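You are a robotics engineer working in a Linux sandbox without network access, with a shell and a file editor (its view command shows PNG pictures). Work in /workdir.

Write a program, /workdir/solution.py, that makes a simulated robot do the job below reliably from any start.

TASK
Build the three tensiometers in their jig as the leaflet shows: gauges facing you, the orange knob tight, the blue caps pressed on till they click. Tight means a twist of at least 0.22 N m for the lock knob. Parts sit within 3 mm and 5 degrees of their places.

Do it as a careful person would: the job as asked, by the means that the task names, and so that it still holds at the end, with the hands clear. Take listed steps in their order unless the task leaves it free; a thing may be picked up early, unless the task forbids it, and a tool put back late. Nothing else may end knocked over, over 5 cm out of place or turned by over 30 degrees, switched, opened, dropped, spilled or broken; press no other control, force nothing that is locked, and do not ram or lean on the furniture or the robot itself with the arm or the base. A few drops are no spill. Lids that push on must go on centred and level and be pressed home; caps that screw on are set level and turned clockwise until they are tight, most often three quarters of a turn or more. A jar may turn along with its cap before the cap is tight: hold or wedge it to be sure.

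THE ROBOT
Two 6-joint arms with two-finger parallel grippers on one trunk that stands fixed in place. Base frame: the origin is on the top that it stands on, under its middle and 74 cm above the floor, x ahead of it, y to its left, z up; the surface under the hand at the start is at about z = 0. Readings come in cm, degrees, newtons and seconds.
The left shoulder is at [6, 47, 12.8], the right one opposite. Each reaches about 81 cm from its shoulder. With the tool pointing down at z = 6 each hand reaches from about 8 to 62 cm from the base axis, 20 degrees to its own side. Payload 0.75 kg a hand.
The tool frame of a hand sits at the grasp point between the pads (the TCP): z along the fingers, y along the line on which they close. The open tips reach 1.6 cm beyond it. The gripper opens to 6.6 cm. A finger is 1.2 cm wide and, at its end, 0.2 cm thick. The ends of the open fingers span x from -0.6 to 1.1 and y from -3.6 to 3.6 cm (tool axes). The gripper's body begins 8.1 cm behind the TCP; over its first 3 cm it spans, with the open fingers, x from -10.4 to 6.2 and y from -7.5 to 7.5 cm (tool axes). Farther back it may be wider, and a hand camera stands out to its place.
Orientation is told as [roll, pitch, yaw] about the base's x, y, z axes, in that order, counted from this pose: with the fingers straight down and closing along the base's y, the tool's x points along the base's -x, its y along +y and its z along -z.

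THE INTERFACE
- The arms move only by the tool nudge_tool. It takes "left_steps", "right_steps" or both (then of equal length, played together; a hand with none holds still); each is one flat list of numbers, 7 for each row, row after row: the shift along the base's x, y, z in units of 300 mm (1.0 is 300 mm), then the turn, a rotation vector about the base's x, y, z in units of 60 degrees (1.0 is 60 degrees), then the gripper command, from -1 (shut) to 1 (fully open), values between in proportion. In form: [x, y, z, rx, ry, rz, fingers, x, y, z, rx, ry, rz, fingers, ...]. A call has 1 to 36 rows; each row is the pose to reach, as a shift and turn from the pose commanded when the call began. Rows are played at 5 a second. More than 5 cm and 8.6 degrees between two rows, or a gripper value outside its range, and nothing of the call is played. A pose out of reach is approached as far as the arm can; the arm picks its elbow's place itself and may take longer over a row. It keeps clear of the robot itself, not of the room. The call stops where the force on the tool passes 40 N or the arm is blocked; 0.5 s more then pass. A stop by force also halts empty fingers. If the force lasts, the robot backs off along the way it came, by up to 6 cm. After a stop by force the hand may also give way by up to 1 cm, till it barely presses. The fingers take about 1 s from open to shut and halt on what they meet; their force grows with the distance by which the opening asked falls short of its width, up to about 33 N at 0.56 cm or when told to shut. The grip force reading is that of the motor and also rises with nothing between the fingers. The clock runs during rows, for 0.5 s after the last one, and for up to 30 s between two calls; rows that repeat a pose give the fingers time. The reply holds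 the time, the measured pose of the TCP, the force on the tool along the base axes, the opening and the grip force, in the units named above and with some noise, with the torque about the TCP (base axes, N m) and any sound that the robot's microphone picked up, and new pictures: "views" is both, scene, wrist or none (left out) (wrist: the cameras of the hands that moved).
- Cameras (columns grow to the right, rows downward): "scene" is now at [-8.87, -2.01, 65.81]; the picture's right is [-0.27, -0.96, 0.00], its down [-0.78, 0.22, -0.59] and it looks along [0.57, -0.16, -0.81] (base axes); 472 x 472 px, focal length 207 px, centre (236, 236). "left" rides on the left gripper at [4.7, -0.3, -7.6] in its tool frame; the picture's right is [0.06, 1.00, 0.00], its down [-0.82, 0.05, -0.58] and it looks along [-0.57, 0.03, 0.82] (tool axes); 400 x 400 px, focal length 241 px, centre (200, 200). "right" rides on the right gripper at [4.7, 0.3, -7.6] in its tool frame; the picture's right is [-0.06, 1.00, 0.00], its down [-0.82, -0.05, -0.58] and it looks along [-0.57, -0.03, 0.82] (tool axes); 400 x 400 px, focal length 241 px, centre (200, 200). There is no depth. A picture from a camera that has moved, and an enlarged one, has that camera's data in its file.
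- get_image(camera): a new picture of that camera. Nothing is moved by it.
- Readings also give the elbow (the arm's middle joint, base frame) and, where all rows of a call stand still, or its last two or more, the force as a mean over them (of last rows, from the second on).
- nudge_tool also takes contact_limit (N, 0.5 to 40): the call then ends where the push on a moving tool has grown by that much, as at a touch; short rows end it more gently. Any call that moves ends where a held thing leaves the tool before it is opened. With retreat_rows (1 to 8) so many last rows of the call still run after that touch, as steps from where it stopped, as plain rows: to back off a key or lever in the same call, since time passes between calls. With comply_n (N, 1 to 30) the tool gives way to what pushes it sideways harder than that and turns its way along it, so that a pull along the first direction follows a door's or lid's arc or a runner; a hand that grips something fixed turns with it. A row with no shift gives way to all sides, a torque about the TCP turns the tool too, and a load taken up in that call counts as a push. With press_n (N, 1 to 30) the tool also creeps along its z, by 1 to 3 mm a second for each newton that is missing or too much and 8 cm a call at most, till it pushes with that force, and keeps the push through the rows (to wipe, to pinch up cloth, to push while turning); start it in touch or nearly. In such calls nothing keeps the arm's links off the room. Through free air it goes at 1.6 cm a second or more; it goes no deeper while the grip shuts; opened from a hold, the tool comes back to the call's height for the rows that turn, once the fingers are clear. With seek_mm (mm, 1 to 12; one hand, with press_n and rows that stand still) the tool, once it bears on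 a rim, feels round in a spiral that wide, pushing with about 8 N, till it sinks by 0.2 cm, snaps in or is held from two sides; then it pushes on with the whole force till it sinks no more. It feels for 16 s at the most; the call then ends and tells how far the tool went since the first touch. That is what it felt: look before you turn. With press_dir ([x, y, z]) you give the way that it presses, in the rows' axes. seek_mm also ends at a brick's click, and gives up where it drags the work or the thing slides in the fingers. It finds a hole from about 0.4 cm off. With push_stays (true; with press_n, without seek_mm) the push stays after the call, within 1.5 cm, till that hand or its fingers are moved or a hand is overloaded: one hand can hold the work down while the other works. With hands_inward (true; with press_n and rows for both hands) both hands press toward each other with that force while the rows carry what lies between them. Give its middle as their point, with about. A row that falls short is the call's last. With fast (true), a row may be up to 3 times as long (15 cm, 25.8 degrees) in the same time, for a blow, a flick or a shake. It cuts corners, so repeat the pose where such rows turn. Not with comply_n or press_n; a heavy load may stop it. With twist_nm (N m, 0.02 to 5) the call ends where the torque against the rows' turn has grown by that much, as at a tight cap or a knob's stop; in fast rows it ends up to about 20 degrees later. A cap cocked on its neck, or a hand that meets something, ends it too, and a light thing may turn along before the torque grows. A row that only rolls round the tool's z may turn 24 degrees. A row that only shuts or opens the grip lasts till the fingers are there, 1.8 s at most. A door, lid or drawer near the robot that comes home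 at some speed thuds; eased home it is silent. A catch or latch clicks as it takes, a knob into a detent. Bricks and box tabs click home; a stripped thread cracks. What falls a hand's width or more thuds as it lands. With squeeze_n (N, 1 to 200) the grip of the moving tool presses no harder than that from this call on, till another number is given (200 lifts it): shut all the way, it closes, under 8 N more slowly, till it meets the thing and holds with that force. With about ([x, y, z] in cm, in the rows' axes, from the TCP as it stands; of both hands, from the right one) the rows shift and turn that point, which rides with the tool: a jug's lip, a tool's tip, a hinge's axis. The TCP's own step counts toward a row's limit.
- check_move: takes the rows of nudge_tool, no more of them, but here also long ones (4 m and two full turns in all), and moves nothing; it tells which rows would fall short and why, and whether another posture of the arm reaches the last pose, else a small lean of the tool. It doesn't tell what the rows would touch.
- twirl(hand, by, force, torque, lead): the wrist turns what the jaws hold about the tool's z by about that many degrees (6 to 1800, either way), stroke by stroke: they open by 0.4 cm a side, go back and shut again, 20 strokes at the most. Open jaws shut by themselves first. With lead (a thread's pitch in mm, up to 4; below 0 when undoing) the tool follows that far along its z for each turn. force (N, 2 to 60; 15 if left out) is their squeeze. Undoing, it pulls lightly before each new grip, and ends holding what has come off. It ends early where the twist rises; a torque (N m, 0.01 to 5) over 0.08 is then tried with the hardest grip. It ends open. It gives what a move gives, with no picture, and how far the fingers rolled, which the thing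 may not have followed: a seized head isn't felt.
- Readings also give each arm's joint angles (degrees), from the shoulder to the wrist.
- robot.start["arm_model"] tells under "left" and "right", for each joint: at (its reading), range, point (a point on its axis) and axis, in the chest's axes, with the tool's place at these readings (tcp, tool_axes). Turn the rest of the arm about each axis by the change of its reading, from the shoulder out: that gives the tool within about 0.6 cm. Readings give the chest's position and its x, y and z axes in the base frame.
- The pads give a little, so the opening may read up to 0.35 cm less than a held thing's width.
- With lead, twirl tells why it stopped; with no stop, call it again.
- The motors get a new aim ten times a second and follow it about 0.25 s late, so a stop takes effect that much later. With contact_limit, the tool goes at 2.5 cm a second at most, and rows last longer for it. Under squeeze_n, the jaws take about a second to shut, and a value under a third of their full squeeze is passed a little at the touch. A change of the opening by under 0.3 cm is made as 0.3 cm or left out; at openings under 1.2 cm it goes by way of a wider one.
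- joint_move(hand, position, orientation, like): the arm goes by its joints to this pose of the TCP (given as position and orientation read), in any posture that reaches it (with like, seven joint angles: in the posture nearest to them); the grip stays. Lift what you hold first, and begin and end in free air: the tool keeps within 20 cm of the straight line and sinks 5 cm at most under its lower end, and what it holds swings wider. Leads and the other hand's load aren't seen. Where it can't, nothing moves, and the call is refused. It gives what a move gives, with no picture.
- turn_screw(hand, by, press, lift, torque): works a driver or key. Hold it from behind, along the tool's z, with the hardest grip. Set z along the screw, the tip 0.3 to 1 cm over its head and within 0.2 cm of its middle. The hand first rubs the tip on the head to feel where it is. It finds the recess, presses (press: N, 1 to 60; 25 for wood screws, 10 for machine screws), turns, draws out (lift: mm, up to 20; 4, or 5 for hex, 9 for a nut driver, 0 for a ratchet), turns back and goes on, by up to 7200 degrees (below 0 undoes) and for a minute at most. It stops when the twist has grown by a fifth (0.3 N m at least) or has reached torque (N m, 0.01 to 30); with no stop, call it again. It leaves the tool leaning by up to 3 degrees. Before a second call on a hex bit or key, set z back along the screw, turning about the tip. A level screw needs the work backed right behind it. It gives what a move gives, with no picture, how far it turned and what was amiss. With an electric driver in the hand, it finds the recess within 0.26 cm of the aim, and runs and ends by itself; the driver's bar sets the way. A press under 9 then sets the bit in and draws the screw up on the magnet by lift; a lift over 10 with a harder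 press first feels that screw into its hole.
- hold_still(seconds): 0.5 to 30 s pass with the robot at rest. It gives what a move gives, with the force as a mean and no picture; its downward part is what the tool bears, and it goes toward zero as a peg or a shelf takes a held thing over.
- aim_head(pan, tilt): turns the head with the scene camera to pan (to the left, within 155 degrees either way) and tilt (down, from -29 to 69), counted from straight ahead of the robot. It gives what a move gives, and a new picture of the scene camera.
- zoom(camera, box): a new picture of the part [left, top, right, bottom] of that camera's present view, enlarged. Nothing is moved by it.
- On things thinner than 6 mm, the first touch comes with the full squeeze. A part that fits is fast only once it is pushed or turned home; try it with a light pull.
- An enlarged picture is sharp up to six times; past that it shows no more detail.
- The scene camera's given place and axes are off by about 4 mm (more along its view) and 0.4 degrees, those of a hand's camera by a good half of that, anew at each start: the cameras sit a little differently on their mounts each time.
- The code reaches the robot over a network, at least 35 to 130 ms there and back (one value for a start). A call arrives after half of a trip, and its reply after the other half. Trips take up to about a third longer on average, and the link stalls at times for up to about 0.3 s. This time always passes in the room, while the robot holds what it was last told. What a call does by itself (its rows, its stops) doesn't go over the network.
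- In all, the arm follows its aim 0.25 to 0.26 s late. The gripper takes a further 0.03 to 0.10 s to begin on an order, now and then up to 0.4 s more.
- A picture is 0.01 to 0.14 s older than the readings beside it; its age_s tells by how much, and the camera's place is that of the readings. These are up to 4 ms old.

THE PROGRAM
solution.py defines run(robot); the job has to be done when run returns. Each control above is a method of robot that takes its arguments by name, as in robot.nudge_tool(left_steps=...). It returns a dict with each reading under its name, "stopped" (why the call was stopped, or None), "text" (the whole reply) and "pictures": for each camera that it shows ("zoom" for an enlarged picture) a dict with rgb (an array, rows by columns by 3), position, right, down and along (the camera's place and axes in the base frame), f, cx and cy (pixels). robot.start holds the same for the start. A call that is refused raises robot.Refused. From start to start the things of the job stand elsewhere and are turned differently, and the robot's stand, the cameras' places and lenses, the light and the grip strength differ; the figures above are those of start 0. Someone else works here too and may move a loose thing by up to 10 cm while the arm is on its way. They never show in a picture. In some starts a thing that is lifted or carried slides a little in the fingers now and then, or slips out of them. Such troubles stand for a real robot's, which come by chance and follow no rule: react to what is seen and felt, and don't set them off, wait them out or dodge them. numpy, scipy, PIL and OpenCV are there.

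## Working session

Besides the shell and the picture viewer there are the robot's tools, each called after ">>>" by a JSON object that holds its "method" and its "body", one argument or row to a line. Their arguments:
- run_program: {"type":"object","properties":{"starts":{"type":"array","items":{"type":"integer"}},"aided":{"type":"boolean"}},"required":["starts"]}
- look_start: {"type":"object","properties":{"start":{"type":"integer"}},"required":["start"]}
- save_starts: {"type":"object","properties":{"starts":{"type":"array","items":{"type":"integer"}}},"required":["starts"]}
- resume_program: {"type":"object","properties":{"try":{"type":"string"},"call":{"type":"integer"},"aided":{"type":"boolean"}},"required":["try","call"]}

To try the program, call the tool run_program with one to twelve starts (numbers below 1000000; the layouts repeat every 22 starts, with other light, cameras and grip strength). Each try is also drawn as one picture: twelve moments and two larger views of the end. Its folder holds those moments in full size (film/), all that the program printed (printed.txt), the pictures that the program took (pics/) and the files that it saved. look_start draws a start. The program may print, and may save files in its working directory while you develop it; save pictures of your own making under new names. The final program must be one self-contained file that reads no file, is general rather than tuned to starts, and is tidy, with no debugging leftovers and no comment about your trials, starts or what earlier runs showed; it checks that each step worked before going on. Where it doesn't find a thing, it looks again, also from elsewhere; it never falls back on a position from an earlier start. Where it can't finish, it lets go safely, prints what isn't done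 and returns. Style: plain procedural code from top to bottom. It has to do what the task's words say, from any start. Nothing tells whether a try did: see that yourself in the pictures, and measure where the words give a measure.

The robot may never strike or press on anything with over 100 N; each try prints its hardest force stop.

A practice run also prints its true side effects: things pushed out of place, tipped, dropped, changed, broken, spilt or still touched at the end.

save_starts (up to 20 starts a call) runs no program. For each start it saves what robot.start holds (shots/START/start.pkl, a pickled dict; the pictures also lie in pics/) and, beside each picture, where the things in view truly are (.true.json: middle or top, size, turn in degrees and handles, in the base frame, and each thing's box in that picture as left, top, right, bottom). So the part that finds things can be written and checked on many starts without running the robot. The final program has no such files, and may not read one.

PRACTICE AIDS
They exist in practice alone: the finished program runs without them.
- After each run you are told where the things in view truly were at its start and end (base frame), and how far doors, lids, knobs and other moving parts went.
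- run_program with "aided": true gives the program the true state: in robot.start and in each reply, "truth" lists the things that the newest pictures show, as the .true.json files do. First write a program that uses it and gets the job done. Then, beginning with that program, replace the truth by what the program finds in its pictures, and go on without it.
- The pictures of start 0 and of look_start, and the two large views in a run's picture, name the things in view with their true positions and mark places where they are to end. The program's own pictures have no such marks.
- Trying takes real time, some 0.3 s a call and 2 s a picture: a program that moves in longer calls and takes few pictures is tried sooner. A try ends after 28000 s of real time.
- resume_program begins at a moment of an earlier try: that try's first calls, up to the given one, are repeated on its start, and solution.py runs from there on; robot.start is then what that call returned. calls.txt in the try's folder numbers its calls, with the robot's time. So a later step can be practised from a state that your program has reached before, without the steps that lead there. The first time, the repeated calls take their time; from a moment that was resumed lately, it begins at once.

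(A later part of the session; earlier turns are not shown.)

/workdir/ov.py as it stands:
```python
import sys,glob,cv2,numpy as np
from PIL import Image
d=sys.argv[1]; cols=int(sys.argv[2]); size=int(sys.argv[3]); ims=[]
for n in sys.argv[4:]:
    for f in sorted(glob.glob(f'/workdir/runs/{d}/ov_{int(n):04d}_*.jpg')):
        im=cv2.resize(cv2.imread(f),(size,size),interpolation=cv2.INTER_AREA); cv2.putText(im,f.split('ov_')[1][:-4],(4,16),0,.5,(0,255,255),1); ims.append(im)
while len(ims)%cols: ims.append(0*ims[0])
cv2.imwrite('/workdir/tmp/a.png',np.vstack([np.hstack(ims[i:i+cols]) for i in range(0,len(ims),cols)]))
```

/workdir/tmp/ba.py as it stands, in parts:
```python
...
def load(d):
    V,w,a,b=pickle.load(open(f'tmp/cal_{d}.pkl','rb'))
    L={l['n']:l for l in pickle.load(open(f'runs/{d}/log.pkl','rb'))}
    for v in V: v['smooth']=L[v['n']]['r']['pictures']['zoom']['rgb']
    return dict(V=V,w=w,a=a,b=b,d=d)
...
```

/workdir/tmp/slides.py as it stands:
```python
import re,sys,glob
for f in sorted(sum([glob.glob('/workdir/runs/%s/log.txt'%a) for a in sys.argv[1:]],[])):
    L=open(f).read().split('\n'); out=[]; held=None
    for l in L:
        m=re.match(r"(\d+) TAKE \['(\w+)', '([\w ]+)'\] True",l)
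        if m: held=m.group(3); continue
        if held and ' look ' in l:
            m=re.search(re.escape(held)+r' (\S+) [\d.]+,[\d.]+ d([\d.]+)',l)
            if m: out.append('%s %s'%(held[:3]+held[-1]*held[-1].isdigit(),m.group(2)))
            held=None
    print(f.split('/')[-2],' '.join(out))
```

>>> {"method": "run_program", "body": {
  "starts": [23,24,26,27,30,36,38,39,41,42]
}}

```text
start 23: the program ran to its end; ended at 1110 s after 625 calls; force stops 0; side effects: none; picture: runs/026_start23/film.png
truly, at the start (base frame, cm): porous tip middle [21.8, 26.9, 4.9], turned 179.0 degrees; tensiometer shaft middle [30.1, 20.5, 5.4], turned 179.0 degrees; gauge head middle [40.7, -36.1, 4.4], turned -105.0 degrees; porous tip middle [21.7, 20.7, 4.9], turned 179.0 degrees; tensiometer shaft middle [30.0, 14.3, 6.4], turned 179.0 degrees; gauge head middle [37.5, -41.8, 4.4], turned -128.0 degrees; porous tip middle [21.6, 14.5, 4.9], turned 179.0 degrees; tensiometer shaft middle [30.2, 26.7, 7.4], turned 179.0 degrees; gauge head middle [34.0, -48.2, 4.4], turned -113.0 degrees; steady bar middle [16.3, -13.2, 0.6], turned -77.0 degrees; filler cap middle [16.7, -33.4, 0.9], turned -177.0 degrees; filler cap middle [21.7, -32.2, 0.9], turned -163.0 degrees; filler cap middle [21.1, -42.7, 0.9], turned 176.0 degrees; lock knob middle [18.9, -49.6, 1.1], turned 161.0 degrees; shaft board middle [25.9, 20.6, 1.8], turned -91.0 degrees; gauge board middle [37.3, -41.9, 1.5], turned -119.0 degrees
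truly, at the end (base frame, cm): porous tip middle [30.5, -4.5, 4.9], turned 150.0 degrees; tensiometer shaft middle [30.4, -4.5, 10.4], turned 121.0 degrees; gauge head middle [29.3, -4.6, 15.2], turned -89.0 degrees; porous tip middle [30.5, -12.0, 4.9], turned 151.0 degrees; tensiometer shaft middle [30.4, -12.0, 11.4], turned 136.0 degrees; gauge head middle [29.3, -12.0, 17.2], turned -89.0 degrees; porous tip middle [30.5, -19.5, 4.9], turned 46.0 degrees; tensiometer shaft middle [30.4, -19.5, 12.4], turned 42.0 degrees; gauge head middle [29.3, -19.5, 19.2], turned -91.0 degrees; steady bar middle [30.6, -11.9, 11.1], turned -90.0 degrees; filler cap middle [30.1, -11.9, 20.0], turned 155.0 degrees; filler cap middle [30.1, -4.6, 17.9], turned 169.0 degrees; filler cap middle [30.1, -19.5, 21.9], turned 176.0 degrees; lock knob middle [30.5, -25.5, 12.7], turned -138.0 degrees; gauge board middle [36.9, -42.0, 1.5], turned -119.0 degrees; shaft board middle [25.8, 20.6, 1.8], turned -91.0 degrees
The three tensiometers are built.

start 24: the program ran to its end; ended at 942 s after 495 calls; force stops 0; side effects: none; picture: runs/026_start24/film.png
truly, at the start (base frame, cm): porous tip middle [20.3, 25.6, 4.9], turned -177.0 degrees; tensiometer shaft middle [29.0, 19.8, 5.4], turned -177.0 degrees; gauge head middle [40.5, -38.6, 4.4], turned -83.0 degrees; porous tip middle [20.6, 19.4, 4.9], turned -177.0 degrees; tensiometer shaft middle [29.3, 13.6, 6.4], turned -177.0 degrees; gauge head middle [39.6, -45.2, 4.4], turned -106.0 degrees; porous tip middle [20.9, 13.2, 4.9], turned -177.0 degrees; tensiometer shaft middle [28.7, 26.0, 7.4], turned -177.0 degrees; gauge head middle [38.7, -52.4, 4.4], turned -91.0 degrees; steady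 bar middle [21.0, -10.5, 0.6], turned -96.0 degrees; filler cap middle [22.4, -32.2, 0.9], turned 163.0 degrees; filler cap middle [31.0, -36.2, 0.9], turned 160.0 degrees; filler cap middle [19.8, -40.5, 0.9], turned 162.0 degrees; lock knob middle [24.0, -49.9, 1.1], turned 153.0 degrees; shaft board middle [24.8, 19.6, 1.8], turned -87.0 degrees; gauge board middle [39.4, -45.3, 1.5], turned -97.0 degrees
truly, at the end (base frame, cm): porous tip middle [30.5, -4.5, 4.9], turned 165.0 degrees; tensiometer shaft middle [30.4, -4.5, 10.4], turned 120.0 degrees; gauge head middle [29.3, -4.5, 15.2], turned -90.0 degrees; porous tip middle [30.5, -12.0, 4.9], turned -88.0 degrees; tensiometer shaft middle [30.5, -12.0, 11.4], turned -105.0 degrees; gauge head middle [45.1, -45.8, 2.0], turned 175.0 degrees; porous tip middle [30.5, -19.5, 4.9], turned 43.0 degrees; tensiometer shaft middle [30.5, -19.5, 12.4], turned 60.0 degrees; gauge head middle [38.5, -52.4, 4.4], turned -91.0 degrees; steady bar middle [30.6, -12.0, 11.1], turned -90.0 degrees; filler cap middle [22.4, -32.2, 0.9], turned 163.0 degrees; filler cap middle [31.0, -36.2, 0.9], turned 160.0 degrees; filler cap middle [19.8, -40.5, 0.9], turned 162.0 degrees; lock knob middle [30.5, -25.5, 12.7], turned -176.0 degrees; gauge board middle [39.1, -45.3, 1.5], turned -97.0 degrees; leaflet middle [57.2, -47.0, 13.3], turned -90.0 degrees
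Not done: head 1, head 2, cap 0, cap 1, cap 2

start 26: the program ran to its end; ended at 1040 s after 611 calls; force stops 0; side effects: none; picture: runs/026_start26/film.png
truly, at the start (base frame, cm): porous tip middle [28.1, 11.1, 4.9], turned 158.0 degrees; tensiometer shaft middle [33.6, 2.2, 5.4], turned 158.0 degrees; gauge head middle [37.5, -53.2, 4.4], turned -65.0 degrees; porous tip middle [25.8, 5.3, 4.9], turned 158.0 degrees; tensiometer shaft middle [31.3, -3.6, 6.4], turned 158.0 degrees; gauge head middle [38.7, -59.7, 4.4], turned -88.0 degrees; porous tip middle [23.5, -0.4, 4.9], turned 158.0 degrees; tensiometer shaft middle [35.9, 7.9, 7.4], turned 158.0 degrees; gauge head middle [40.1, -66.8, 4.4], turned -73.0 degrees; steady bar middle [24.9, -24.6, 0.6], turned -88.0 degrees; filler cap middle [27.5, -47.8, 0.9], turned 164.0 degrees; filler cap middle [21.7, -51.4, 0.9], turned 143.0 degrees; filler cap middle [26.8, -52.4, 0.9], turned -179.0 degrees; lock knob middle [18.9, -63.3, 1.1], turned -141.0 degrees; gauge board middle [38.5, -59.9, 1.5], turned -79.0 degrees; leaflet middle [56.6, -54.2, 13.3], turned -93.0 degrees
truly, at the end (base frame, cm): porous tip middle [35.5, -19.5, 4.9], turned 164.0 degrees; tensiometer shaft middle [35.5, -19.5, 10.4], turned 135.0 degrees; gauge head middle [34.3, -19.5, 15.2], turned -90.0 degrees; porous tip middle [35.5, -27.0, 4.9], turned 129.0 degrees; tensiometer shaft middle [35.5, -27.0, 11.4], turned 135.0 degrees; gauge head middle [34.3, -27.0, 17.2], turned -90.0 degrees; porous tip middle [35.5, -34.5, 4.9], turned 77.0 degrees; tensiometer shaft middle [35.4, -34.5, 12.4], turned 105.0 degrees; gauge head middle [34.3, -34.5, 19.2], turned -90.0 degrees; steady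 bar middle [35.6, -26.9, 11.1], turned -90.0 degrees; filler cap middle [35.1, -34.5, 21.9], turned 159.0 degrees; filler cap middle [35.1, -27.0, 20.0], turned 160.0 degrees; filler cap middle [35.1, -19.5, 18.0], turned -172.0 degrees; lock knob middle [35.5, -40.5, 12.7], turned -32.0 degrees; gauge board middle [38.5, -59.9, 1.5], turned -79.0 degrees; leaflet middle [56.6, -54.2, 13.3], turned -93.0 degrees
The three tensiometers are built.

start 27: the program ran to its end; ended at 1171 s after 686 calls; force stops 0; side effects: none; picture: runs/026_start27/film.png
truly, at the start (base frame, cm): porous tip middle [21.5, 24.7, 4.9], turned -171.0 degrees; tensiometer shaft middle [30.8, 19.9, 5.4], turned -171.0 degrees; gauge head middle [35.3, -36.0, 4.4], turned -53.0 degrees; porous tip middle [22.5, 18.6, 4.9], turned -171.0 degrees; tensiometer shaft middle [31.8, 13.8, 6.4], turned -171.0 degrees; gauge head middle [37.9, -42.1, 4.4], turned -76.0 degrees; porous tip middle [23.5, 12.4, 4.9], turned -171.0 degrees; tensiometer shaft middle [29.8, 26.0, 7.4], turned -171.0 degrees; gauge head middle [40.7, -48.7, 4.4], turned -61.0 degrees; steady bar middle [16.7, -11.6, 0.6], turned -104.0 degrees; filler cap middle [26.4, -37.5, 0.9], turned 169.0 degrees; filler cap middle [11.0, -35.2, 0.9], turned -164.0 degrees; filler cap middle [17.3, -34.9, 0.9], turned -168.0 degrees; lock knob middle [22.4, -51.8, 1.1], turned -174.0 degrees; shaft board middle [26.6, 19.2, 1.8], turned -81.0 degrees; gauge board middle [37.7, -42.3, 1.5], turned -67.0 degrees
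truly, at the end (base frame, cm): porous tip middle [30.4, -4.5, 4.9], turned -180.0 degrees; tensiometer shaft middle [30.4, -4.5, 10.4], turned 104.0 degrees; gauge head middle [29.3, -4.5, 15.2], turned -90.0 degrees; porous tip middle [30.5, -12.1, 4.9], turned 16.0 degrees; tensiometer shaft middle [30.4, -12.0, 11.4], turned -135.0 degrees; gauge head middle [29.2, -12.0, 17.2], turned -90.0 degrees; porous tip middle [30.5, -19.5, 4.9], turned 59.0 degrees; tensiometer shaft middle [30.4, -19.5, 12.4], turned -104.0 degrees; gauge head middle [29.2, -19.5, 19.2], turned -89.0 degrees; steady bar middle [30.6, -12.1, 11.1], turned -90.0 degrees; filler cap middle [30.0, -12.0, 20.0], turned 173.0 degrees; filler cap middle [30.1, -19.5, 21.9], turned 151.0 degrees; filler cap middle [30.1, -4.5, 17.9], turned 89.0 degrees; lock knob middle [30.5, -25.5, 12.7], turned -84.0 degrees; gauge board middle [37.5, -42.5, 1.5], turned -66.0 degrees; leaflet middle [58.9, -41.2, 13.3], turned -88.0 degrees
The three tensiometers are built.

start 30: the program ran to its end; ended at 1065 s after 634 calls; force stops 0; side effects: none; picture: runs/026_start30/film.png
truly, at the start (base frame, cm): porous tip middle [15.9, 6.2, 4.9], turned -157.0 degrees; tensiometer shaft middle [26.1, 3.9, 5.4], turned -157.0 degrees; gauge head middle [36.2, -47.9, 4.4], turned -78.0 degrees; porous tip middle [18.4, 0.5, 4.9], turned -157.0 degrees; tensiometer shaft middle [28.5, -1.8, 6.4], turned -157.0 degrees; gauge head middle [36.0, -54.5, 4.4], turned -101.0 degrees; porous tip middle [20.8, -5.2, 4.9], turned -157.0 degrees; tensiometer shaft middle [23.6, 9.6, 7.4], turned -157.0 degrees; gauge head middle [35.8, -61.8, 4.4], turned -86.0 degrees; steady bar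 middle [23.0, -27.6, 0.6], turned -90.0 degrees; filler cap middle [21.8, -47.2, 0.9], turned 162.0 degrees; filler cap middle [26.9, -46.6, 0.9], turned 171.0 degrees; filler cap middle [28.6, -52.0, 0.9], turned -174.0 degrees; lock knob middle [17.4, -53.1, 1.1], turned -167.0 degrees; gauge board middle [35.8, -54.7, 1.5], turned -92.0 degrees
truly, at the end (base frame, cm): porous tip middle [35.5, -19.5, 4.9], turned -135.0 degrees; tensiometer shaft middle [35.5, -19.4, 10.4], turned 135.0 degrees; gauge head middle [34.3, -19.5, 15.2], turned -90.0 degrees; porous tip middle [35.5, -27.0, 4.9], turned 120.0 degrees; tensiometer shaft middle [35.5, -26.9, 11.4], turned 166.0 degrees; gauge head middle [34.3, -26.9, 17.2], turned -90.0 degrees; porous tip middle [35.5, -34.5, 4.9], turned 105.0 degrees; tensiometer shaft middle [35.5, -34.5, 12.4], turned 135.0 degrees; gauge head middle [34.3, -34.4, 19.2], turned -90.0 degrees; steady bar middle [35.6, -26.9, 11.1], turned -90.0 degrees; filler cap middle [35.1, -26.9, 19.9], turned 167.0 degrees; filler cap middle [35.1, -34.5, 22.0], turned 177.0 degrees; filler cap middle [35.1, -19.5, 18.0], turned -146.0 degrees; lock knob middle [35.5, -40.5, 12.7], turned 156.0 degrees; gauge board middle [35.7, -54.7, 1.5], turned -91.0 degrees; leaflet middle [60.0, -51.3, 13.3], turned -96.0 degrees
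The three tensiometers are built.

start 36: the program ran to its end; ended at 1186 s after 695 calls; force stops 0; side effects: none; picture: runs/026_start36/film.png
truly, at the start (base frame, cm): porous tip middle [23.6, 23.1, 4.9], turned -143.0 degrees; tensiometer shaft middle [34.1, 23.2, 5.4], turned -143.0 degrees; gauge head middle [35.8, -35.8, 4.4], turned -81.0 degrees; porous tip middle [27.3, 18.1, 4.9], turned -143.0 degrees; tensiometer shaft middle [37.8, 18.2, 6.4], turned -143.0 degrees; gauge head middle [35.2, -42.3, 4.4], turned -104.0 degrees; porous tip middle [31.1, 13.1, 4.9], turned -143.0 degrees; tensiometer shaft middle [30.3, 28.1, 7.4], turned -143.0 degrees; gauge head middle [34.5, -49.6, 4.4], turned -89.0 degrees; steady bar middle [21.4, -10.3, 0.6], turned -90.0 degrees; filler cap middle [20.9, -30.8, 0.9], turned -166.0 degrees; filler cap middle [25.8, -36.2, 0.9], turned -167.0 degrees; filler cap middle [20.7, -39.0, 0.9], turned -176.0 degrees; lock knob middle [21.5, -48.6, 1.1], turned -142.0 degrees; shaft board middle [30.7, 20.6, 1.8], turned -53.0 degrees; gauge board middle [35.0, -42.5, 1.5], turned -95.0 degrees
truly, at the end (base frame, cm): porous tip middle [30.5, -4.5, 4.9], turned -163.0 degrees; tensiometer shaft middle [30.4, -4.5, 10.4], turned 124.0 degrees; gauge head middle [29.3, -4.5, 15.2], turned -90.0 degrees; porous tip middle [30.5, -12.0, 4.9], turned 59.0 degrees; tensiometer shaft middle [30.4, -12.0, 11.4], turned 166.0 degrees; gauge head middle [29.3, -12.1, 17.2], turned -89.0 degrees; porous tip middle [30.5, -19.5, 4.9], turned 154.0 degrees; tensiometer shaft middle [30.4, -19.6, 12.4], turned 87.0 degrees; gauge head middle [29.3, -19.6, 19.2], turned -90.0 degrees; steady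 bar middle [30.6, -12.1, 11.1], turned -90.0 degrees; filler cap middle [30.1, -12.1, 19.9], turned -136.0 degrees; filler cap middle [30.1, -19.6, 21.9], turned -177.0 degrees; filler cap middle [30.1, -4.6, 17.9], turned 106.0 degrees; lock knob middle [30.5, -25.5, 12.7], turned -99.0 degrees; gauge board middle [34.8, -42.5, 1.5], turned -95.0 degrees; leaflet middle [59.6, -42.4, 13.3], turned -90.0 degrees
The three tensiometers are built.

start 38: the program ran to its end; ended at 1158 s after 634 calls; force stops 0; side effects: none; picture: runs/026_start38/film.png
truly, at the start (base frame, cm): porous tip middle [28.6, 27.4, 4.9], turned 174.0 degrees; tensiometer shaft middle [36.3, 20.4, 5.4], turned 174.0 degrees; gauge head middle [39.6, -33.3, 4.4], turned -95.0 degrees; porous tip middle [27.9, 21.2, 4.9], turned 174.0 degrees; tensiometer shaft middle [35.7, 14.2, 6.4], turned 174.0 degrees; gauge head middle [37.4, -39.5, 4.4], turned -118.0 degrees; porous tip middle [27.3, 15.0, 4.9], turned 174.0 degrees; tensiometer shaft middle [36.9, 26.6, 7.4], turned 174.0 degrees; gauge head middle [34.9, -46.3, 4.4], turned -103.0 degrees; steady bar middle [20.5, -11.1, 0.6], turned -88.0 degrees; filler cap middle [11.0, -22.7, 0.9], turned -151.0 degrees; filler cap middle [11.0, -31.5, 0.9], turned -150.0 degrees; filler cap middle [23.7, -47.6, 0.9], turned 143.0 degrees; lock knob middle [25.3, -54.3, 1.1], turned 140.0 degrees; shaft board middle [32.1, 20.8, 1.8], turned -96.0 degrees; gauge board middle [37.1, -39.6, 1.5], turned -109.0 degrees
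truly, at the end (base frame, cm): porous tip middle [30.5, -4.5, 4.9], turned 134.0 degrees; tensiometer shaft middle [30.4, -4.5, 10.4], turned 121.0 degrees; gauge head middle [29.3, -4.5, 15.2], turned -90.0 degrees; porous tip middle [30.5, -12.0, 4.9], turned 90.0 degrees; tensiometer shaft middle [30.4, -12.0, 11.4], turned 120.0 degrees; gauge head middle [29.2, -12.0, 17.2], turned -90.0 degrees; porous tip middle [30.5, -19.5, 4.9], turned 45.0 degrees; tensiometer shaft middle [30.3, -19.5, 12.4], turned 28.0 degrees; gauge head middle [29.0, -19.6, 19.2], turned -89.0 degrees; steady bar middle [30.5, -12.0, 11.1], turned -90.0 degrees; filler cap middle [30.1, -4.5, 17.9], turned 120.0 degrees; filler cap middle [29.8, -19.6, 21.9], turned 53.0 degrees; filler cap middle [30.0, -12.0, 19.9], turned 162.0 degrees; lock knob middle [30.5, -25.5, 12.7], turned -164.0 degrees; gauge board middle [36.9, -39.6, 1.5], turned -109.0 degrees; leaflet middle [60.8, -38.8, 13.3], turned -92.0 degrees
The three tensiometers are built.

start 39: the program ran to its end; ended at 1185 s after 668 calls; force stops 0; side effects: none; picture: runs/026_start39/film.png
truly, at the start (base frame, cm): porous tip middle [21.4, 26.6, 4.9], turned 169.0 degrees; tensiometer shaft middle [28.4, 18.8, 5.4], turned 169.0 degrees; gauge head middle [37.6, -37.2, 4.4], turned -66.0 degrees; porous tip middle [20.2, 20.5, 4.9], turned 169.0 degrees; tensiometer shaft middle [27.2, 12.8, 6.4], turned 169.0 degrees; gauge head middle [38.7, -43.7, 4.4], turned -89.0 degrees; porous tip middle [19.0, 14.4, 4.9], turned 169.0 degrees; tensiometer shaft middle [29.7, 24.9, 7.4], turned 169.0 degrees; gauge head middle [39.9, -50.9, 4.4], turned -74.0 degrees; steady bar middle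 [19.4, -8.1, 0.6], turned -87.0 degrees; filler cap middle [15.8, -28.4, 0.9], turned 176.0 degrees; filler cap middle [9.4, -27.1, 0.9], turned 162.0 degrees; filler cap middle [21.3, -37.8, 0.9], turned -141.0 degrees; lock knob middle [19.0, -53.8, 1.1], turned -154.0 degrees; shaft board middle [24.3, 19.7, 1.8], turned -101.0 degrees; gauge board middle [38.5, -43.9, 1.5], turned -80.0 degrees
truly, at the end (base frame, cm): porous tip middle [30.5, -4.5, 4.9], turned 151.0 degrees; tensiometer shaft middle [30.5, -4.5, 10.4], turned 113.0 degrees; gauge head middle [29.3, -4.5, 15.2], turned -90.0 degrees; porous tip middle [30.5, -12.0, 4.9], turned 149.0 degrees; tensiometer shaft middle [30.5, -12.0, 11.4], turned 150.0 degrees; gauge head middle [29.3, -12.0, 17.2], turned -90.0 degrees; porous tip middle [30.5, -19.5, 4.9], turned 29.0 degrees; tensiometer shaft middle [30.5, -19.5, 12.4], turned -91.0 degrees; gauge head middle [29.3, -19.5, 19.2], turned -91.0 degrees; steady bar middle [30.6, -12.0, 11.1], turned -90.0 degrees; filler cap middle [30.1, -11.9, 19.9], turned 137.0 degrees; filler cap middle [30.1, -19.5, 22.0], turned 71.0 degrees; filler cap middle [30.1, -4.5, 18.0], turned 148.0 degrees; lock knob middle [30.5, -25.5, 12.7], turned -75.0 degrees; gauge board middle [38.3, -43.9, 1.5], turned -80.0 degrees; leaflet middle [58.6, -47.6, 13.3], turned -81.0 degrees
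The three tensiometers are built.

start 41: the program ran to its end; ended at 1127 s after 679 calls; force stops 0; side effects: none; picture: runs/026_start41/film.png
truly, at the start (base frame, cm): porous tip middle [29.4, 27.0, 4.9], turned -153.0 degrees; tensiometer shaft middle [39.7, 25.4, 5.4], turned -153.0 degrees; gauge head middle [33.3, -27.1, 4.4], turned -65.0 degrees; porous tip middle [32.3, 21.5, 4.9], turned -153.0 degrees; tensiometer shaft middle [42.6, 19.9, 6.4], turned -153.0 degrees; gauge head middle [34.6, -33.6, 4.4], turned -88.0 degrees; porous tip middle [35.1, 16.0, 4.9], turned -153.0 degrees; tensiometer shaft middle [36.9, 30.9, 7.4], turned -153.0 degrees; gauge head middle [36.0, -40.7, 4.4], turned -73.0 degrees; steady bar middle [12.9, -8.5, 0.6], turned -82.0 degrees; filler cap middle [11.2, -28.5, 0.9], turned 169.0 degrees; filler cap middle [13.6, -33.3, 0.9], turned 148.0 degrees; filler cap middle [25.2, -33.2, 0.9], turned -160.0 degrees; lock knob middle [22.0, -49.8, 1.1], turned 149.0 degrees; shaft board middle [36.0, 23.4, 1.8], turned -63.0 degrees; gauge board middle [34.4, -33.8, 1.5], turned -79.0 degrees
truly, at the end (base frame, cm): porous tip middle [25.5, 0.5, 4.9], turned 179.0 degrees; tensiometer shaft middle [25.5, 0.5, 10.4], turned 119.0 degrees; gauge head middle [24.3, 0.5, 15.2], turned -89.0 degrees; porous tip middle [25.5, -7.0, 4.9], turned 135.0 degrees; tensiometer shaft middle [25.4, -7.0, 11.4], turned -165.0 degrees; gauge head middle [24.3, -7.0, 17.2], turned -90.0 degrees; porous tip middle [25.5, -14.5, 4.9], turned 75.0 degrees; tensiometer shaft middle [25.4, -14.5, 12.4], turned 134.0 degrees; gauge head middle [24.2, -14.5, 19.2], turned -90.0 degrees; steady bar middle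 [25.6, -6.9, 11.1], turned -90.0 degrees; filler cap middle [25.0, -14.5, 22.0], turned 115.0 degrees; filler cap middle [25.1, 0.5, 17.9], turned -106.0 degrees; filler cap middle [25.1, -7.0, 19.9], turned -169.0 degrees; lock knob middle [25.5, -20.5, 12.7], turned -169.0 degrees; gauge board middle [34.3, -33.9, 1.5], turned -78.0 degrees; leaflet middle [53.8, -41.6, 13.3], turned -91.0 degrees
The three tensiometers are built.

start 42: the program ran to its end; ended at 571 s after 381 calls; force stops 0; side effects: tens bridge is still touched; picture: runs/026_start42/film.png
truly, at the start (base frame, cm): porous tip middle [22.1, 14.1, 4.9], turned -155.0 degrees; tensiometer shaft middle [32.3, 12.0, 5.4], turned -155.0 degrees; gauge head middle [39.0, -48.4, 4.4], turned -67.0 degrees; porous tip middle [24.7, 8.5, 4.9], turned -155.0 degrees; tensiometer shaft middle [34.9, 6.4, 6.4], turned -155.0 degrees; gauge head middle [40.0, -54.9, 4.4], turned -90.0 degrees; porous tip middle [27.2, 2.9, 4.9], turned -155.0 degrees; tensiometer shaft middle [29.7, 17.6, 7.4], turned -155.0 degrees; gauge head middle [41.0, -62.1, 4.4], turned -75.0 degrees; steady bar middle [19.7, -20.1, 0.6], turned -87.0 degrees; filler cap middle [11.6, -34.5, 0.9], turned 143.0 degrees; filler cap middle [20.2, -45.7, 0.9], turned 143.0 degrees; filler cap middle [28.9, -44.0, 0.9], turned -158.0 degrees; lock knob middle [16.5, -54.8, 1.1], turned -156.0 degrees; shaft board middle [28.5, 10.2, 1.8], turned -65.0 degrees; leaflet middle [59.3, -46.0, 13.3], turned -94.0 degrees
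truly, at the end (base frame, cm): porous tip middle [30.5, -14.5, 4.9], turned 84.0 degrees; tensiometer shaft middle [30.5, -14.5, 10.4], turned -179.0 degrees; gauge head middle [39.0, -48.4, 4.4], turned -67.0 degrees; porous tip middle [30.5, -22.0, 4.9], turned 136.0 degrees; tensiometer shaft middle [30.5, -22.0, 11.4], turned -180.0 degrees; gauge head middle [40.0, -54.9, 4.4], turned -90.0 degrees; porous tip middle [30.5, -29.5, 4.9], turned 149.0 degrees; tensiometer shaft middle [30.6, -29.5, 12.4], turned -90.0 degrees; gauge head middle [41.0, -62.1, 4.4], turned -75.0 degrees; steady bar middle [29.2, -46.6, 27.7], turned -180.0 degrees; filler cap middle [11.6, -34.5, 0.9], turned 143.0 degrees; filler cap middle [20.2, -45.7, 0.9], turned 143.0 degrees; filler cap middle [28.9, -44.0, 0.9], turned -158.0 degrees; lock knob middle [16.5, -54.8, 1.1], turned -156.0 degrees; gauge board middle [39.8, -55.1, 1.5], turned -81.0 degrees; leaflet middle [59.3, -46.0, 13.3], turned -94.0 degrees
Not done: bar, knob, head 0, head 1, head 2, cap 0, cap 1, cap 2
```

```bash
cd /workdir; python3 tmp/slides.py '026_*'; for s in 23 26 27 30 36 38 39 41; do echo "== $s"; grep -E "LOCATE|False|FAILED|PLAN.*none|STOPPED" runs/026_start$s/log.txt | grep -v "torque grew" | cut -c1-170 | head -8; done; echo; grep -n "CHECKPOINT head" runs/026_start24/log.txt; awk '/CHECKPOINT head 1/{f=1} f' runs/026_start24/log.txt | cut -c1-200 | head -40
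```

```text
026_start23 tip0 0.09 tip1 0.07 tip2 0.12 red 0.05 yel 0.06 gre 0.40 bar 0.07 kno 0.11 hea0 0.09 hea1 0.10 hea2 0.06 cap0 0.26 cap1 0.16 cap2 0.09
026_start24 tip0 0.06 tip1 0.13 tip2 0.09 red 0.07 yel 0.11 gre 0.28 bar 0.54 kno 0.13 hea0 0.06 hea1 1.08
026_start26 tip0 0.09 tip1 0.10 tip2 0.08 red 0.11 yel 0.02 gre 0.16 bar 0.10 kno 0.51 hea0 0.08 hea1 0.21 hea2 0.02 cap0 0.15 cap1 0.08 cap2 0.05
026_start27 tip0 0.13 tip1 0.12 tip2 0.08 red 0.06 yel 0.19 gre 0.35 bar 0.08 kno 0.12 hea0 0.18 hea1 0.02 hea2 0.06 cap0 0.11 cap1 0.08 cap2 0.08
026_start30 tip0 0.13 tip1 0.16 tip2 0.20 red 0.15 yel 0.15 gre 0.18 bar 0.13 kno 0.24 hea0 0.09 hea1 0.03 hea2 0.12 cap0 0.12 cap1 0.08 cap2 0.17
026_start36 tip0 0.10 tip1 0.13 tip2 0.11 red 0.13 yel 0.06 gre 0.28 bar 0.13 kno 0.11 hea0 0.11 hea1 0.13 hea2 0.07 cap0 0.13 cap1 0.02 cap2 0.05
026_start38 tip0 0.08 tip1 0.09 tip2 0.19 red 0.04 yel 0.10 gre 0.32 bar 0.16 kno 0.09 hea0 0.07 hea1 0.06 hea2 0.09 cap0 0.21 cap1 0.04 cap2 0.25
026_start39 tip0 0.05 tip1 0.06 tip2 0.05 red 0.25 yel 0.05 gre 0.30 bar 0.05 kno 0.14 hea0 0.07 hea1 0.12 hea2 0.12 cap0 0.10 cap1 0.07 cap2 0.07
026_start41 tip0 0.07 tip1 0.08 tip2 0.12 red 0.06 yel 0.11 gre 0.23 bar 0.11 kno 0.04 hea0 0.22 hea1 0.14 hea2 0.07 cap0 0.08 cap1 0.16 cap2 0.10
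026_start42 tip0 0.15 tip1 0.09 tip2 0.19 red 0.15 yel 0.12 gre 0.13 bar 0.13
== 23
== 26
== 27
295 TAKE ['right', 'knob'] False
299 LOCATE ['knob'] True
== 30
513 TAKE ['right', 'cap 0'] False
517 LOCATE ['cap 0'] True
== 36
== 38
267 TAKE ['right', 'knob'] False
271 LOCATE ['knob'] True
== 39
== 41

478:441 CHECKPOINT head 0 441
512:467 CHECKPOINT head 1 467
467 CHECKPOINT head 1 467
467 PLAN head 1 right (head -14 lean 15 z 5.9) (head 1 lean 15 z 18.9)
468 fingers right 4.80 4.79 0.10
469 travel right True t 887.30 q [  5.   9. 109.  -7.  52.  23.] miss [ 0.41 -0.04  0.09]
470 look right gauge board + 0.96,0.93 d0.08 | head 1 + 0.84,0.95 d0.02 | head 2 + 0.83,0.85 d0.02 
471   move r  miss [0.15 0.02 0.03] 0.3deg push None F [0.8, -0.3, 2.8]  gap 4.79
472 look right gauge board + 0.96,0.96 d0.03 | head 1 + 0.79,0.89 d0.04 
473   move r  miss [ 0.16  0.01 -0.04] 0.3deg push None F [1.1, -0.2, 2.8]  gap 4.79
474   move r  miss [ 0.06 -0.07 -0.  ] 0.2deg push None F [5.9, 0.1, -1.4]  gap 4.79
475 fingers right 0 2.88 22.80
476   move r  miss [-0.28  0.03 -0.06] 0.5deg push 0.00 F [-0.3, 0.7, -3.8] h -9.50 gap 2.88
476 TAKE ['right', 'head 1'] True
477 STOPPED stopped in row 12 (right hand): the held thing left the tool; the commanded pose is now the measured one
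477   text: heard: thud
477   text: stopped in row 12 (right hand): the held thing left the tool; the commanded pose is now the measured one
477 travel right False t 898.30 q [20.  6. 83. -7. 82. 29.] miss [ 10.8  -24.42   0.8 ]
477 INSERT ['right', 'head 1'] False
478 travel right True t 901.10 q [ -1. -19.  96.   0.  97.  -2.] miss [-0.06  0.29 -0.23]
481 FIND ['head 1'] False
481 LOCATE ['head 1'] False
484 FIND ['head 1'] True
484 LOCATE ['head 1'] True
484 PLAN head 1 right (head 175 lean 15 z 4.4) (head -164 lean 15 z 18.9)
485 fingers right 4.80 4.82 0.10
486 travel right True t 916.20 q [  30.   28.   86.    9.   81. -149.] miss [ 0.42 -0.04  0.07]
487 look right head 1 NO 0.11,0.54 d1.08 
487 TAKE ['right', 'head 1'] False
488 travel right True t 923.90 q [ -1. -19.  96.   0.  97.  -3.] miss [-0.2   0.11 -0.15]
491 LOCATE ['head 1'] True
491 PLAN head 1 right (head 174 lean 15 z 4.4) (head -164 lean 15 z 18.9)
492 fingers right 4.80 4.82 0.00
493 travel right True t 934.10 q [  30.   28.   86.    9.   81. -148.] miss [ 0.35 -0.06  0.07]
494 look right head 1 NO 0.11,0.53 d1.13 
494 TAKE ['right', 'head 1'] False
494 FIT head 1 False [  5.84 -12.98 -14.52   0.     0.   -22.13] t 934.10
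495 travel right True t 941.60 q [ -2. -19.  96.   1.  97.  -3.] miss [-0.22  0.04 -0.15]
```

```bash
cd /workdir && awk '/CHECKPOINT bar/{f=1} f' runs/026_start42/log.txt | cut -c1-230 | head -75
```

```text
211 CHECKPOINT bar 211
211 PLAN bar right (head 93 lean 0 z 2.0) (head 90 lean 0 z 12.6)
212 fingers right 5.80 5.85 0.00
213 travel right True t 340.70 q [ 62.  12. 114.   4.  53. -30.] miss [-0.05  0.27  0.06]
214 look right bar + 0.98,0.85 d0.20 
215   move r  miss [0.   0.09 0.06] 0.3deg push None F [0.6, 1.4, 3.2]  gap 5.85
216 look right bar + 0.98,0.88 d0.02 
217   move r  miss [ 0.04  0.01 -0.07] 0.1deg push None F [1.1, -0.3, 2.7]  gap 5.85
218 fingers right 0 3.93 33.20
219   move r  miss [-0.11 -0.26 -0.13] 0.5deg push 0.00 F [-0.1, -0.4, -5.6] h -8.15 gap 3.93
219 TAKE ['right', 'bar'] True
220 travel right True t 350.80 q [ 44.   9.  83.   5.  88. -45.] miss [-0.22 -0.36 -0.3 ]
221 look right bar + 0.93,0.78 d0.13 
222 look scene jig + 0.81,0.95 d0.04 | green shaft + 0.98,1.00 d0.03 | red shaft + 0.91,1.00 d0.04 | yellow shaft + 0.85,0.97 d0.02 | bar + 0.92,0.84 d0.09 
223   move r  miss [ 0.01  0.03 -0.05] 0.4deg push None F [0.2, -0.7, 0.9] h 8.45 gap 3.93
224 look right bar + 0.95,0.80 d0.02 
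225   move r  miss [-0.03  0.01 -0.04] 0.1deg push None F [0.9, -0.3, 0.0] h 7.86 gap 3.93
225 LINE_UP ['right', 'bar'] True
226   move r  miss [-0.02  0.08  0.01] 0.2deg push 0.00 F [0.8, -0.4, 0.4] h 7.51 gap 3.93
227   move r  miss [0.07 0.09 0.02] 0.3deg push 0.00 F [4.3, 4.2, 0.2] h 7.18 gap 3.93
228   move r  miss [0.07 0.13 0.21] 0.4deg push 0.00 F [3.5, 2.7, 0.2] h 7.04 gap 3.93
229   move r  miss [0.08 0.13 0.26] 0.5deg push 0.00 F [2.7, 2.4, 1.4] h 6.96 gap 3.93
230   move r  miss [0.01 0.08 0.11] 0.4deg push 2.50 F [3.4, 3.9, 0.5] h 6.71 gap 3.93
231   move r  miss [0.09 0.15 0.02] 0.2deg push 0.50 F [0.3, 0.9, 0.6] h 6.38 gap 3.93
232   move r  miss [-0.01  0.1   0.03] 0.2deg push 0.00 F [4.2, 4.6, 0.7] h 6.06 gap 3.93
233   move r  miss [0.04 0.11 0.26] 0.2deg push 0.00 F [2.9, 4.7, -1.0] h 5.97 gap 3.93
234   move r  miss [-0.03  0.04  0.08] 0.1deg push 2.50 F [2.4, 3.5, -0.3] h 5.70 gap 3.93
235   move r  miss [ 0.    0.08 -0.07] 0.2deg push 0.50 F [-1.9, -1.3, -0.5] h 5.28 gap 3.93
236   move r  miss [0.05 0.09 0.14] 0.1deg push 0.00 F [3.0, 3.3, 1.0] h 5.07 gap 3.93
237   move r  miss [0.01 0.08 0.2 ] 0.1deg push 0.00 F [3.0, 4.4, 0.2] h 4.92 gap 3.93
238   move r  miss [-0.01  0.06  0.21] 0.1deg push 0.00 F [2.8, 3.9, 0.3] h 4.78 gap 3.93
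239   move r  miss [0.04 0.1  0.01] 0.2deg push 0.00 F [0.1, 0.5, 0.3] h 4.44 gap 3.93
240   move r  miss [ 0.05  0.1  -0.06] 0.1deg push 0.00 F [-0.4, 0.8, 1.0] h 4.02 gap 3.93
241   move r  miss [0.07 0.12 0.19] 0.0deg push 0.00 F [3.3, 3.6, -0.1] h 3.86 gap 3.93
242   move r  miss [0.04 0.08 0.12] 0.2deg push 0.00 F [1.8, 3.2, -1.0] h 3.63 gap 3.93
243   move r  miss [0.08 0.08 0.17] 0.3deg push 0.00 F [2.9, 4.1, -0.3] h 3.45 gap 3.93
244   move r  miss [0.01 0.05 0.06] 0.2deg push 0.00 F [-0.3, 1.4, 0.6] h 3.16 gap 3.93
245   move r  miss [ 0.11 -0.    0.06] 0.3deg push 0.00 F [0.7, 0.3, 1.7] h 2.87 gap 3.93
246   move r  miss [0.16 0.04 0.09] 0.3deg push 0.00 F [1.5, 0.7, 1.0] h 2.61 gap 3.93
247   move r  miss [0.18 0.06 0.15] 0.3deg push 0.00 F [3.5, 5.3, 1.9] h 2.41 gap 3.93
248   move r  miss [0.2  0.06 0.23] 0.4deg push 0.00 F [3.6, 4.2, 1.6] h 2.29 gap 3.93
249   move r  miss [0.19 0.06 0.32] 0.6deg push 2.50 F [2.5, 3.3, 5.3] h 2.26 gap 3.93
250   move r  miss [0.2  0.06 0.34] 0.6deg push 5.83 F [1.0, 0.6, 13.6] h 2.25 gap 3.93
251   move r  miss [0.2  0.06 0.34] 0.6deg push 8.00 F [-2.0, -1.1, 11.5] h 2.24 gap 3.93
252 LOWER ['right', 'bar'] 2.24
253   move r  miss [-0.08 -0.08 -0.08] 0.2deg push 0.00 F [-1.2, 0.5, -4.4] h 8.52 gap 3.93
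254 travel right True t 397.10 q [ 44.   9.  82.   4.  89. -45.] miss [-0.04 -0.09 -0.14]
255 look right bar + 0.94,0.80 d0.02 
256 look scene jig + 0.82,0.95 d0.04 | green shaft + 0.95,1.00 d0.10 | red shaft + 0.88,0.99 d0.04 | yellow shaft + 0.92,0.97 d0.06 | bar + 0.95,0.87 d0.05 
257   move r  miss [-0.06  0.16  0.1 ] 0.3deg push None F [4.1, 5.0, 0.3] h 8.60 gap 3.93
258 look right bar + 0.93,0.78 d0.01 
259   move r  miss [-0.02  0.09  0.01] 0.2deg push None F [4.5, 4.8, 1.1] h 7.91 gap 3.93
260   move r  miss [-0.04  0.02  0.02] 0.2deg push None F [3.1, 3.4, -0.5] h 7.92 gap 3.93
260 LINE_UP ['right', 'bar'] True
261   move r  miss [0.08 0.07 0.01] 0.3deg push 0.00 F [0.1, 0.7, 1.3] h 7.57 gap 3.93
262   move r  miss [ 0.14 -0.    0.06] 0.3deg push 0.00 F [1.5, 0.5, 1.3] h 7.28 gap 3.93
263   move r  miss [-0.    0.04 -0.04] 0.1deg push 0.00 F [4.0, 4.1, -1.2] h 6.89 gap 3.93
264   move r  miss [0.03 0.09 0.19] 0.2deg push 0.00 F [3.6, 2.7, -0.2] h 6.72 gap 3.93
265   move r  miss [0.09 0.09 0.1 ] 0.4deg push 0.00 F [3.4, 4.3, -0.5] h 6.48 gap 3.93
266   move r  miss [0.12 0.03 0.03] 0.3deg push 0.00 F [0.3, 0.7, 1.9] h 6.16 gap 3.93
267   move r  miss [0.07 0.02 0.12] 0.2deg push 0.00 F [0.1, 0.3, 0.2] h 5.93 gap 3.93
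268   move r  miss [0.11 0.09 0.1 ] 0.1deg push 0.00 F [-0.3, 0.0, 0.0] h 5.68 gap 3.93
269   move r  miss [0.03 0.07 0.1 ] 0.1deg push 0.00 F [4.7, 5.1, -0.1] h 5.43 gap 3.93
270   move r  miss [0.16 0.02 0.25] 0.3deg push 0.00 F [2.8, 3.8, -0.4] h 5.33 gap 3.93
271   move r  miss [ 0.17 -0.05  0.13] 0.4deg push 2.50 F [2.9, 2.5, 0.0] h 5.11 gap 3.93
272   move r  miss [ 0.18 -0.03  0.18] 0.4deg push 0.50 F [4.3, 2.9, 0.4] h 4.93 gap 3.93
273   move r  miss [0.12 0.03 0.03] 0.1deg push 0.00 F [0.7, -1.1, 0.4] h 4.62 gap 3.93
274   move r  miss [ 0.16 -0.    0.08] 0.2deg push 0.00 F [5.4, 4.1, -0.7] h 4.35 gap 3.93
275   move r  miss [0.14 0.03 0.1 ] 0.1deg push 0.00 F [-0.5, 0.2, 0.8] h 4.10 gap 3.93
276   move r  miss [ 0.13  0.01 -0.02] 0.1deg push 0.00 F [0.0, 0.8, 1.7] h 3.73 gap 3.93
277   move r  miss [0.14 0.17 0.2 ] 0.4deg push 0.00 F [2.2, 1.4, 3.9] h 3.58 gap 3.93
278   move r  miss [0.15 0.09 0.32] 0.5deg push 0.00 F [4.0, 3.5, 1.5] h 3.55 gap 3.93
279   move r  miss [0.2  0.14 0.2 ] 0.6deg push 2.50 F [0.6, 0.4, 4.9] h 3.40 gap 3.93
280   move r  miss [0.19 0.13 0.28] 0.6deg push 0.50 F [0.7, -0.3, 3.9] h 3.33 gap 3.93
281   move r  miss [0.17 0.13 0.31] 0.5deg push 3.17 F [0.6, 1.1, 8.9] h 3.28 gap 3.93
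```

```bash
cd /workdir && awk '/CHECKPOINT bar/{f=1} f' runs/026_start42/log.txt | grep -B3 -E "LOWER" | cut -c1-150 | tail -22; grep -h "fingers right 0 \|fingers left 0 " runs/026_start24/log.txt | awk '{print $3,$5,$6}' | tr '\n' ';' | cut -c1-700; echo; for d in runs/024_* runs/026_*; do echo -n "$d "; grep -h "fingers right 0 " $d/log.txt | tail -3 | awk '{printf "%s ",$6}'; grep -h "LOWER.*bar" $d/log.txt | awk '{printf "bar@%s ",$NF}'; echo; done; python3 - <<'E'
import pickle
L=pickle.load(open('/workdir/runs/026_start24/log.pkl','rb'))
print(L[477]['r']['text'])
E
python3 ov.py 026_start24 3 600 472 487 494; python3 - <<'E'
import cv2,numpy as np,glob
a=cv2.imread('/workdir/tmp/a.png')
fs=sorted(glob.glob('/workdir/runs/026_start24/pics/*48[1-4]*.png')); print(fs)
b=np.hstack([cv2.resize(cv2.imread(f),(600,600)) for f in fs[-3:]])
cv2.imwrite('/workdir/tmp/a.png',np.vstack([a,b]))
E
```

```text
251   move r  miss [0.2  0.06 0.34] 0.6deg push 8.00 F [-2.0, -1.1, 11.5] h 2.24 gap 3.93
252 LOWER ['right', 'bar'] 2.24
--
281   move r  miss [0.17 0.13 0.31] 0.5deg push 3.17 F [0.6, 1.1, 8.9] h 3.28 gap 3.93
282   move r  miss [0.17 0.13 0.35] 0.5deg push 6.72 F [-0.4, 0.1, 10.1] h 3.28 gap 3.93
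283   move r  miss [0.17 0.13 0.35] 0.5deg push 8.00 F [0.8, -1.4, 13.2] h 3.28 gap 3.93
284 LOWER ['right', 'bar'] 3.28
--
311   move r  miss [0.13 0.11 0.36] 0.7deg push 2.50 F [-0.5, 0.9, 12.7] h 2.25 gap 3.93
312   move r  miss [0.13 0.11 0.34] 0.6deg push 5.83 F [0.2, 1.4, 12.3] h 2.24 gap 3.93
313   move r  miss [0.13 0.11 0.35] 0.6deg push 8.00 F [-1.5, -1.2, 13.4] h 2.24 gap 3.93
314 LOWER ['right', 'bar'] 2.24
--
342   move r  miss [ 0.23 -0.04  0.35] 0.4deg push 2.50 F [0.9, 0.3, 13.1] h 2.25 gap 3.93
343   move r  miss [ 0.23 -0.04  0.35] 0.4deg push 5.83 F [1.0, -1.0, 13.1] h 2.25 gap 3.93
344   move r  miss [ 0.23 -0.04  0.35] 0.5deg push 8.00 F [-0.4, -2.4, 11.2] h 2.25 gap 3.93
345 LOWER ['right', 'bar'] 2.25
--
376   move r  miss [0.14 0.07 0.34] 0.2deg push 2.50 F [0.8, -1.0, 12.7] h 2.23 gap 3.93
377   move r  miss [0.14 0.08 0.35] 0.6deg push 5.83 F [1.2, -1.0, 12.5] h 2.23 gap 3.93
378   move r  miss [0.14 0.08 0.35] 0.6deg push 8.00 F [0.8, -1.1, 13.1] h 2.23 gap 3.93
379 LOWER ['right', 'bar'] 2.23
left 2.10 22.80;left 2.10 22.90;right 2.10 22.60;left 2.07 22.70;left 2.04 23.00;left 2.07 22.80;right 3.95 22.90;right 2.83 23.00;right 2.80 23.00;right 2.72 22.50;right 2.72 23.10;right 2.72 23.40;right 2.69 23.20;right 2.72 23.10;right 2.69 23.50;right 2.69 22.50;right 2.69 22.70;right 2.69 23.30;right 2.69 22.90;right 2.69 22.40;right 2.69 23.20;right 2.69 23.20;right 2.69 23.30;right 2.69 23.00;right 2.69 22.10;right 2.69 23.00;right 2.69 23.20;right 2.69 22.40;right 2.72 22.90;right 2.72 23.00;right 2.72 23.40;right 2.72 22.80;right 2.72 22.30;right 2.88 22.80;right 2.88 23.00;right 2.88 22.80;

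runs/024_start10 29.90 30.10 30.50 bar@0.16 
runs/024_start11 22.90 23.50 22.70 bar@-0.02 
runs/024_start12 30.30 29.70 30.00 bar@0.04 
runs/024_start13 25.30 25.30 25.10 bar@-0.04 
runs/024_start15 32.80 33.10 32.80 bar@0.07 
runs/024_start18 32.40 32.60 32.70 bar@-0.01 
runs/024_start21 33.30 33.10 33.30 bar@-0.00 
runs/024_start9 24.30 23.70 24.40 bar@-0.01 
runs/026_start23 32.40 33.10 32.80 bar@0.26 
runs/026_start24 22.80 23.00 22.80 bar@-0.05 
runs/026_start26 33.30 33.10 32.90 bar@-0.04 
runs/026_start27 32.50 32.20 31.90 bar@0.04 
runs/026_start30 28.80 29.10 28.70 bar@0.04 
runs/026_start36 21.00 21.10 20.70 bar@-0.01 
runs/026_start38 23.20 23.10 23.10 bar@-0.02 
runs/026_start39 26.10 25.90 25.80 bar@-0.00 
runs/026_start41 33.20 32.90 33.70 bar@-0.05 
runs/026_start42 32.60 32.60 33.20 bar@2.24 bar@3.28 bar@2.24 bar@2.25 bar@2.23 
t: 898.3
left_position: [29.86, 46.16, 29.11]
left_orientation: [-1.0, -13.6, -2.5]
left_contact_force: [-0.4, -0.1, -0.2]
left_wrist_torque: [0.01, 0.02, 0.03]
left_finger_gap: 3.95
left_grip_force: 0.1
left_joint angles: [0.9, -30.3, 0.0, 107.2, 1.4, 89.6, -1.6]
left_elbow: [-4.0, 47.19, 41.7]
right_position: [40.76, -37.25, 23.87]
right_orientation: [-2.4, -10.6, -9.2]
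right_contact_force: [0.5, 0.1, 1.2]
right_wrist_torque: [0.02, 0.12, 0.01]
right_finger_gap: 0.0
right_grip_force: 18.1
right_joint angles: [19.7, -5.2, 0.0, 94.7, -7.3, 82.4, 29.5]
right_elbow: [9.03, -45.89, 43.2]
right joints allow a turn about the tool's z of: [140.0, -200.0]
chest position: [-0.02, 0.02, 12.79]
chest axes: [[1.0, 0.0, 0.0], [0.0, 1.0, 0.0], [0.0, 0.0, 1.0]]
head pan, tilt: [-19.9, 57.0]
heard: thud
stopped in row 12 (right hand): the held thing left the tool; the commanded pose is now the measured one
[]Traceback (most recent call last):
  File "<stdin>", line 4, in <module>
    return _nx.concatenate(arrs, 1, dtype=dtype, casting=casting)
           ~~~~~~~~~~~~~~~^^^^^^^^^^^^^^^^^^^^^^^^^^^^^^^^^^^^^^^
ValueError: need at least one array to concatenate
```

```bash
cd /workdir && ls runs/026_start24/pics | tail -12; ls runs/026_start24/film | tr '\n' ' '; python3 - <<'E'
import cv2,numpy as np,glob
a=cv2.imread('/workdir/tmp/a.png')
fs=sorted(glob.glob('/workdir/runs/026_start24/pics/*.png'))
b=np.hstack([cv2.resize(cv2.imread(f),(600,600)) for f in fs[-3:]])
cv2.imwrite('/workdir/tmp/a.png',np.vstack([a[:600],b]))
E
```

```text
534_zoom.json
534_zoom.png
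537_zoom.json
537_zoom.png
539_zoom.json
539_zoom.png
540_zoom.json
540_zoom.png
541_zoom.json
541_zoom.png
544_zoom.json
544_zoom.png
00_0s.png 01_46s.png 02_72s.png 03_107s.png 04_140s.png 05_217s.png 06_277s.png 07_396s.png 08_492s.png 09_684s.png 10_805s.png 11_942s.png 
```

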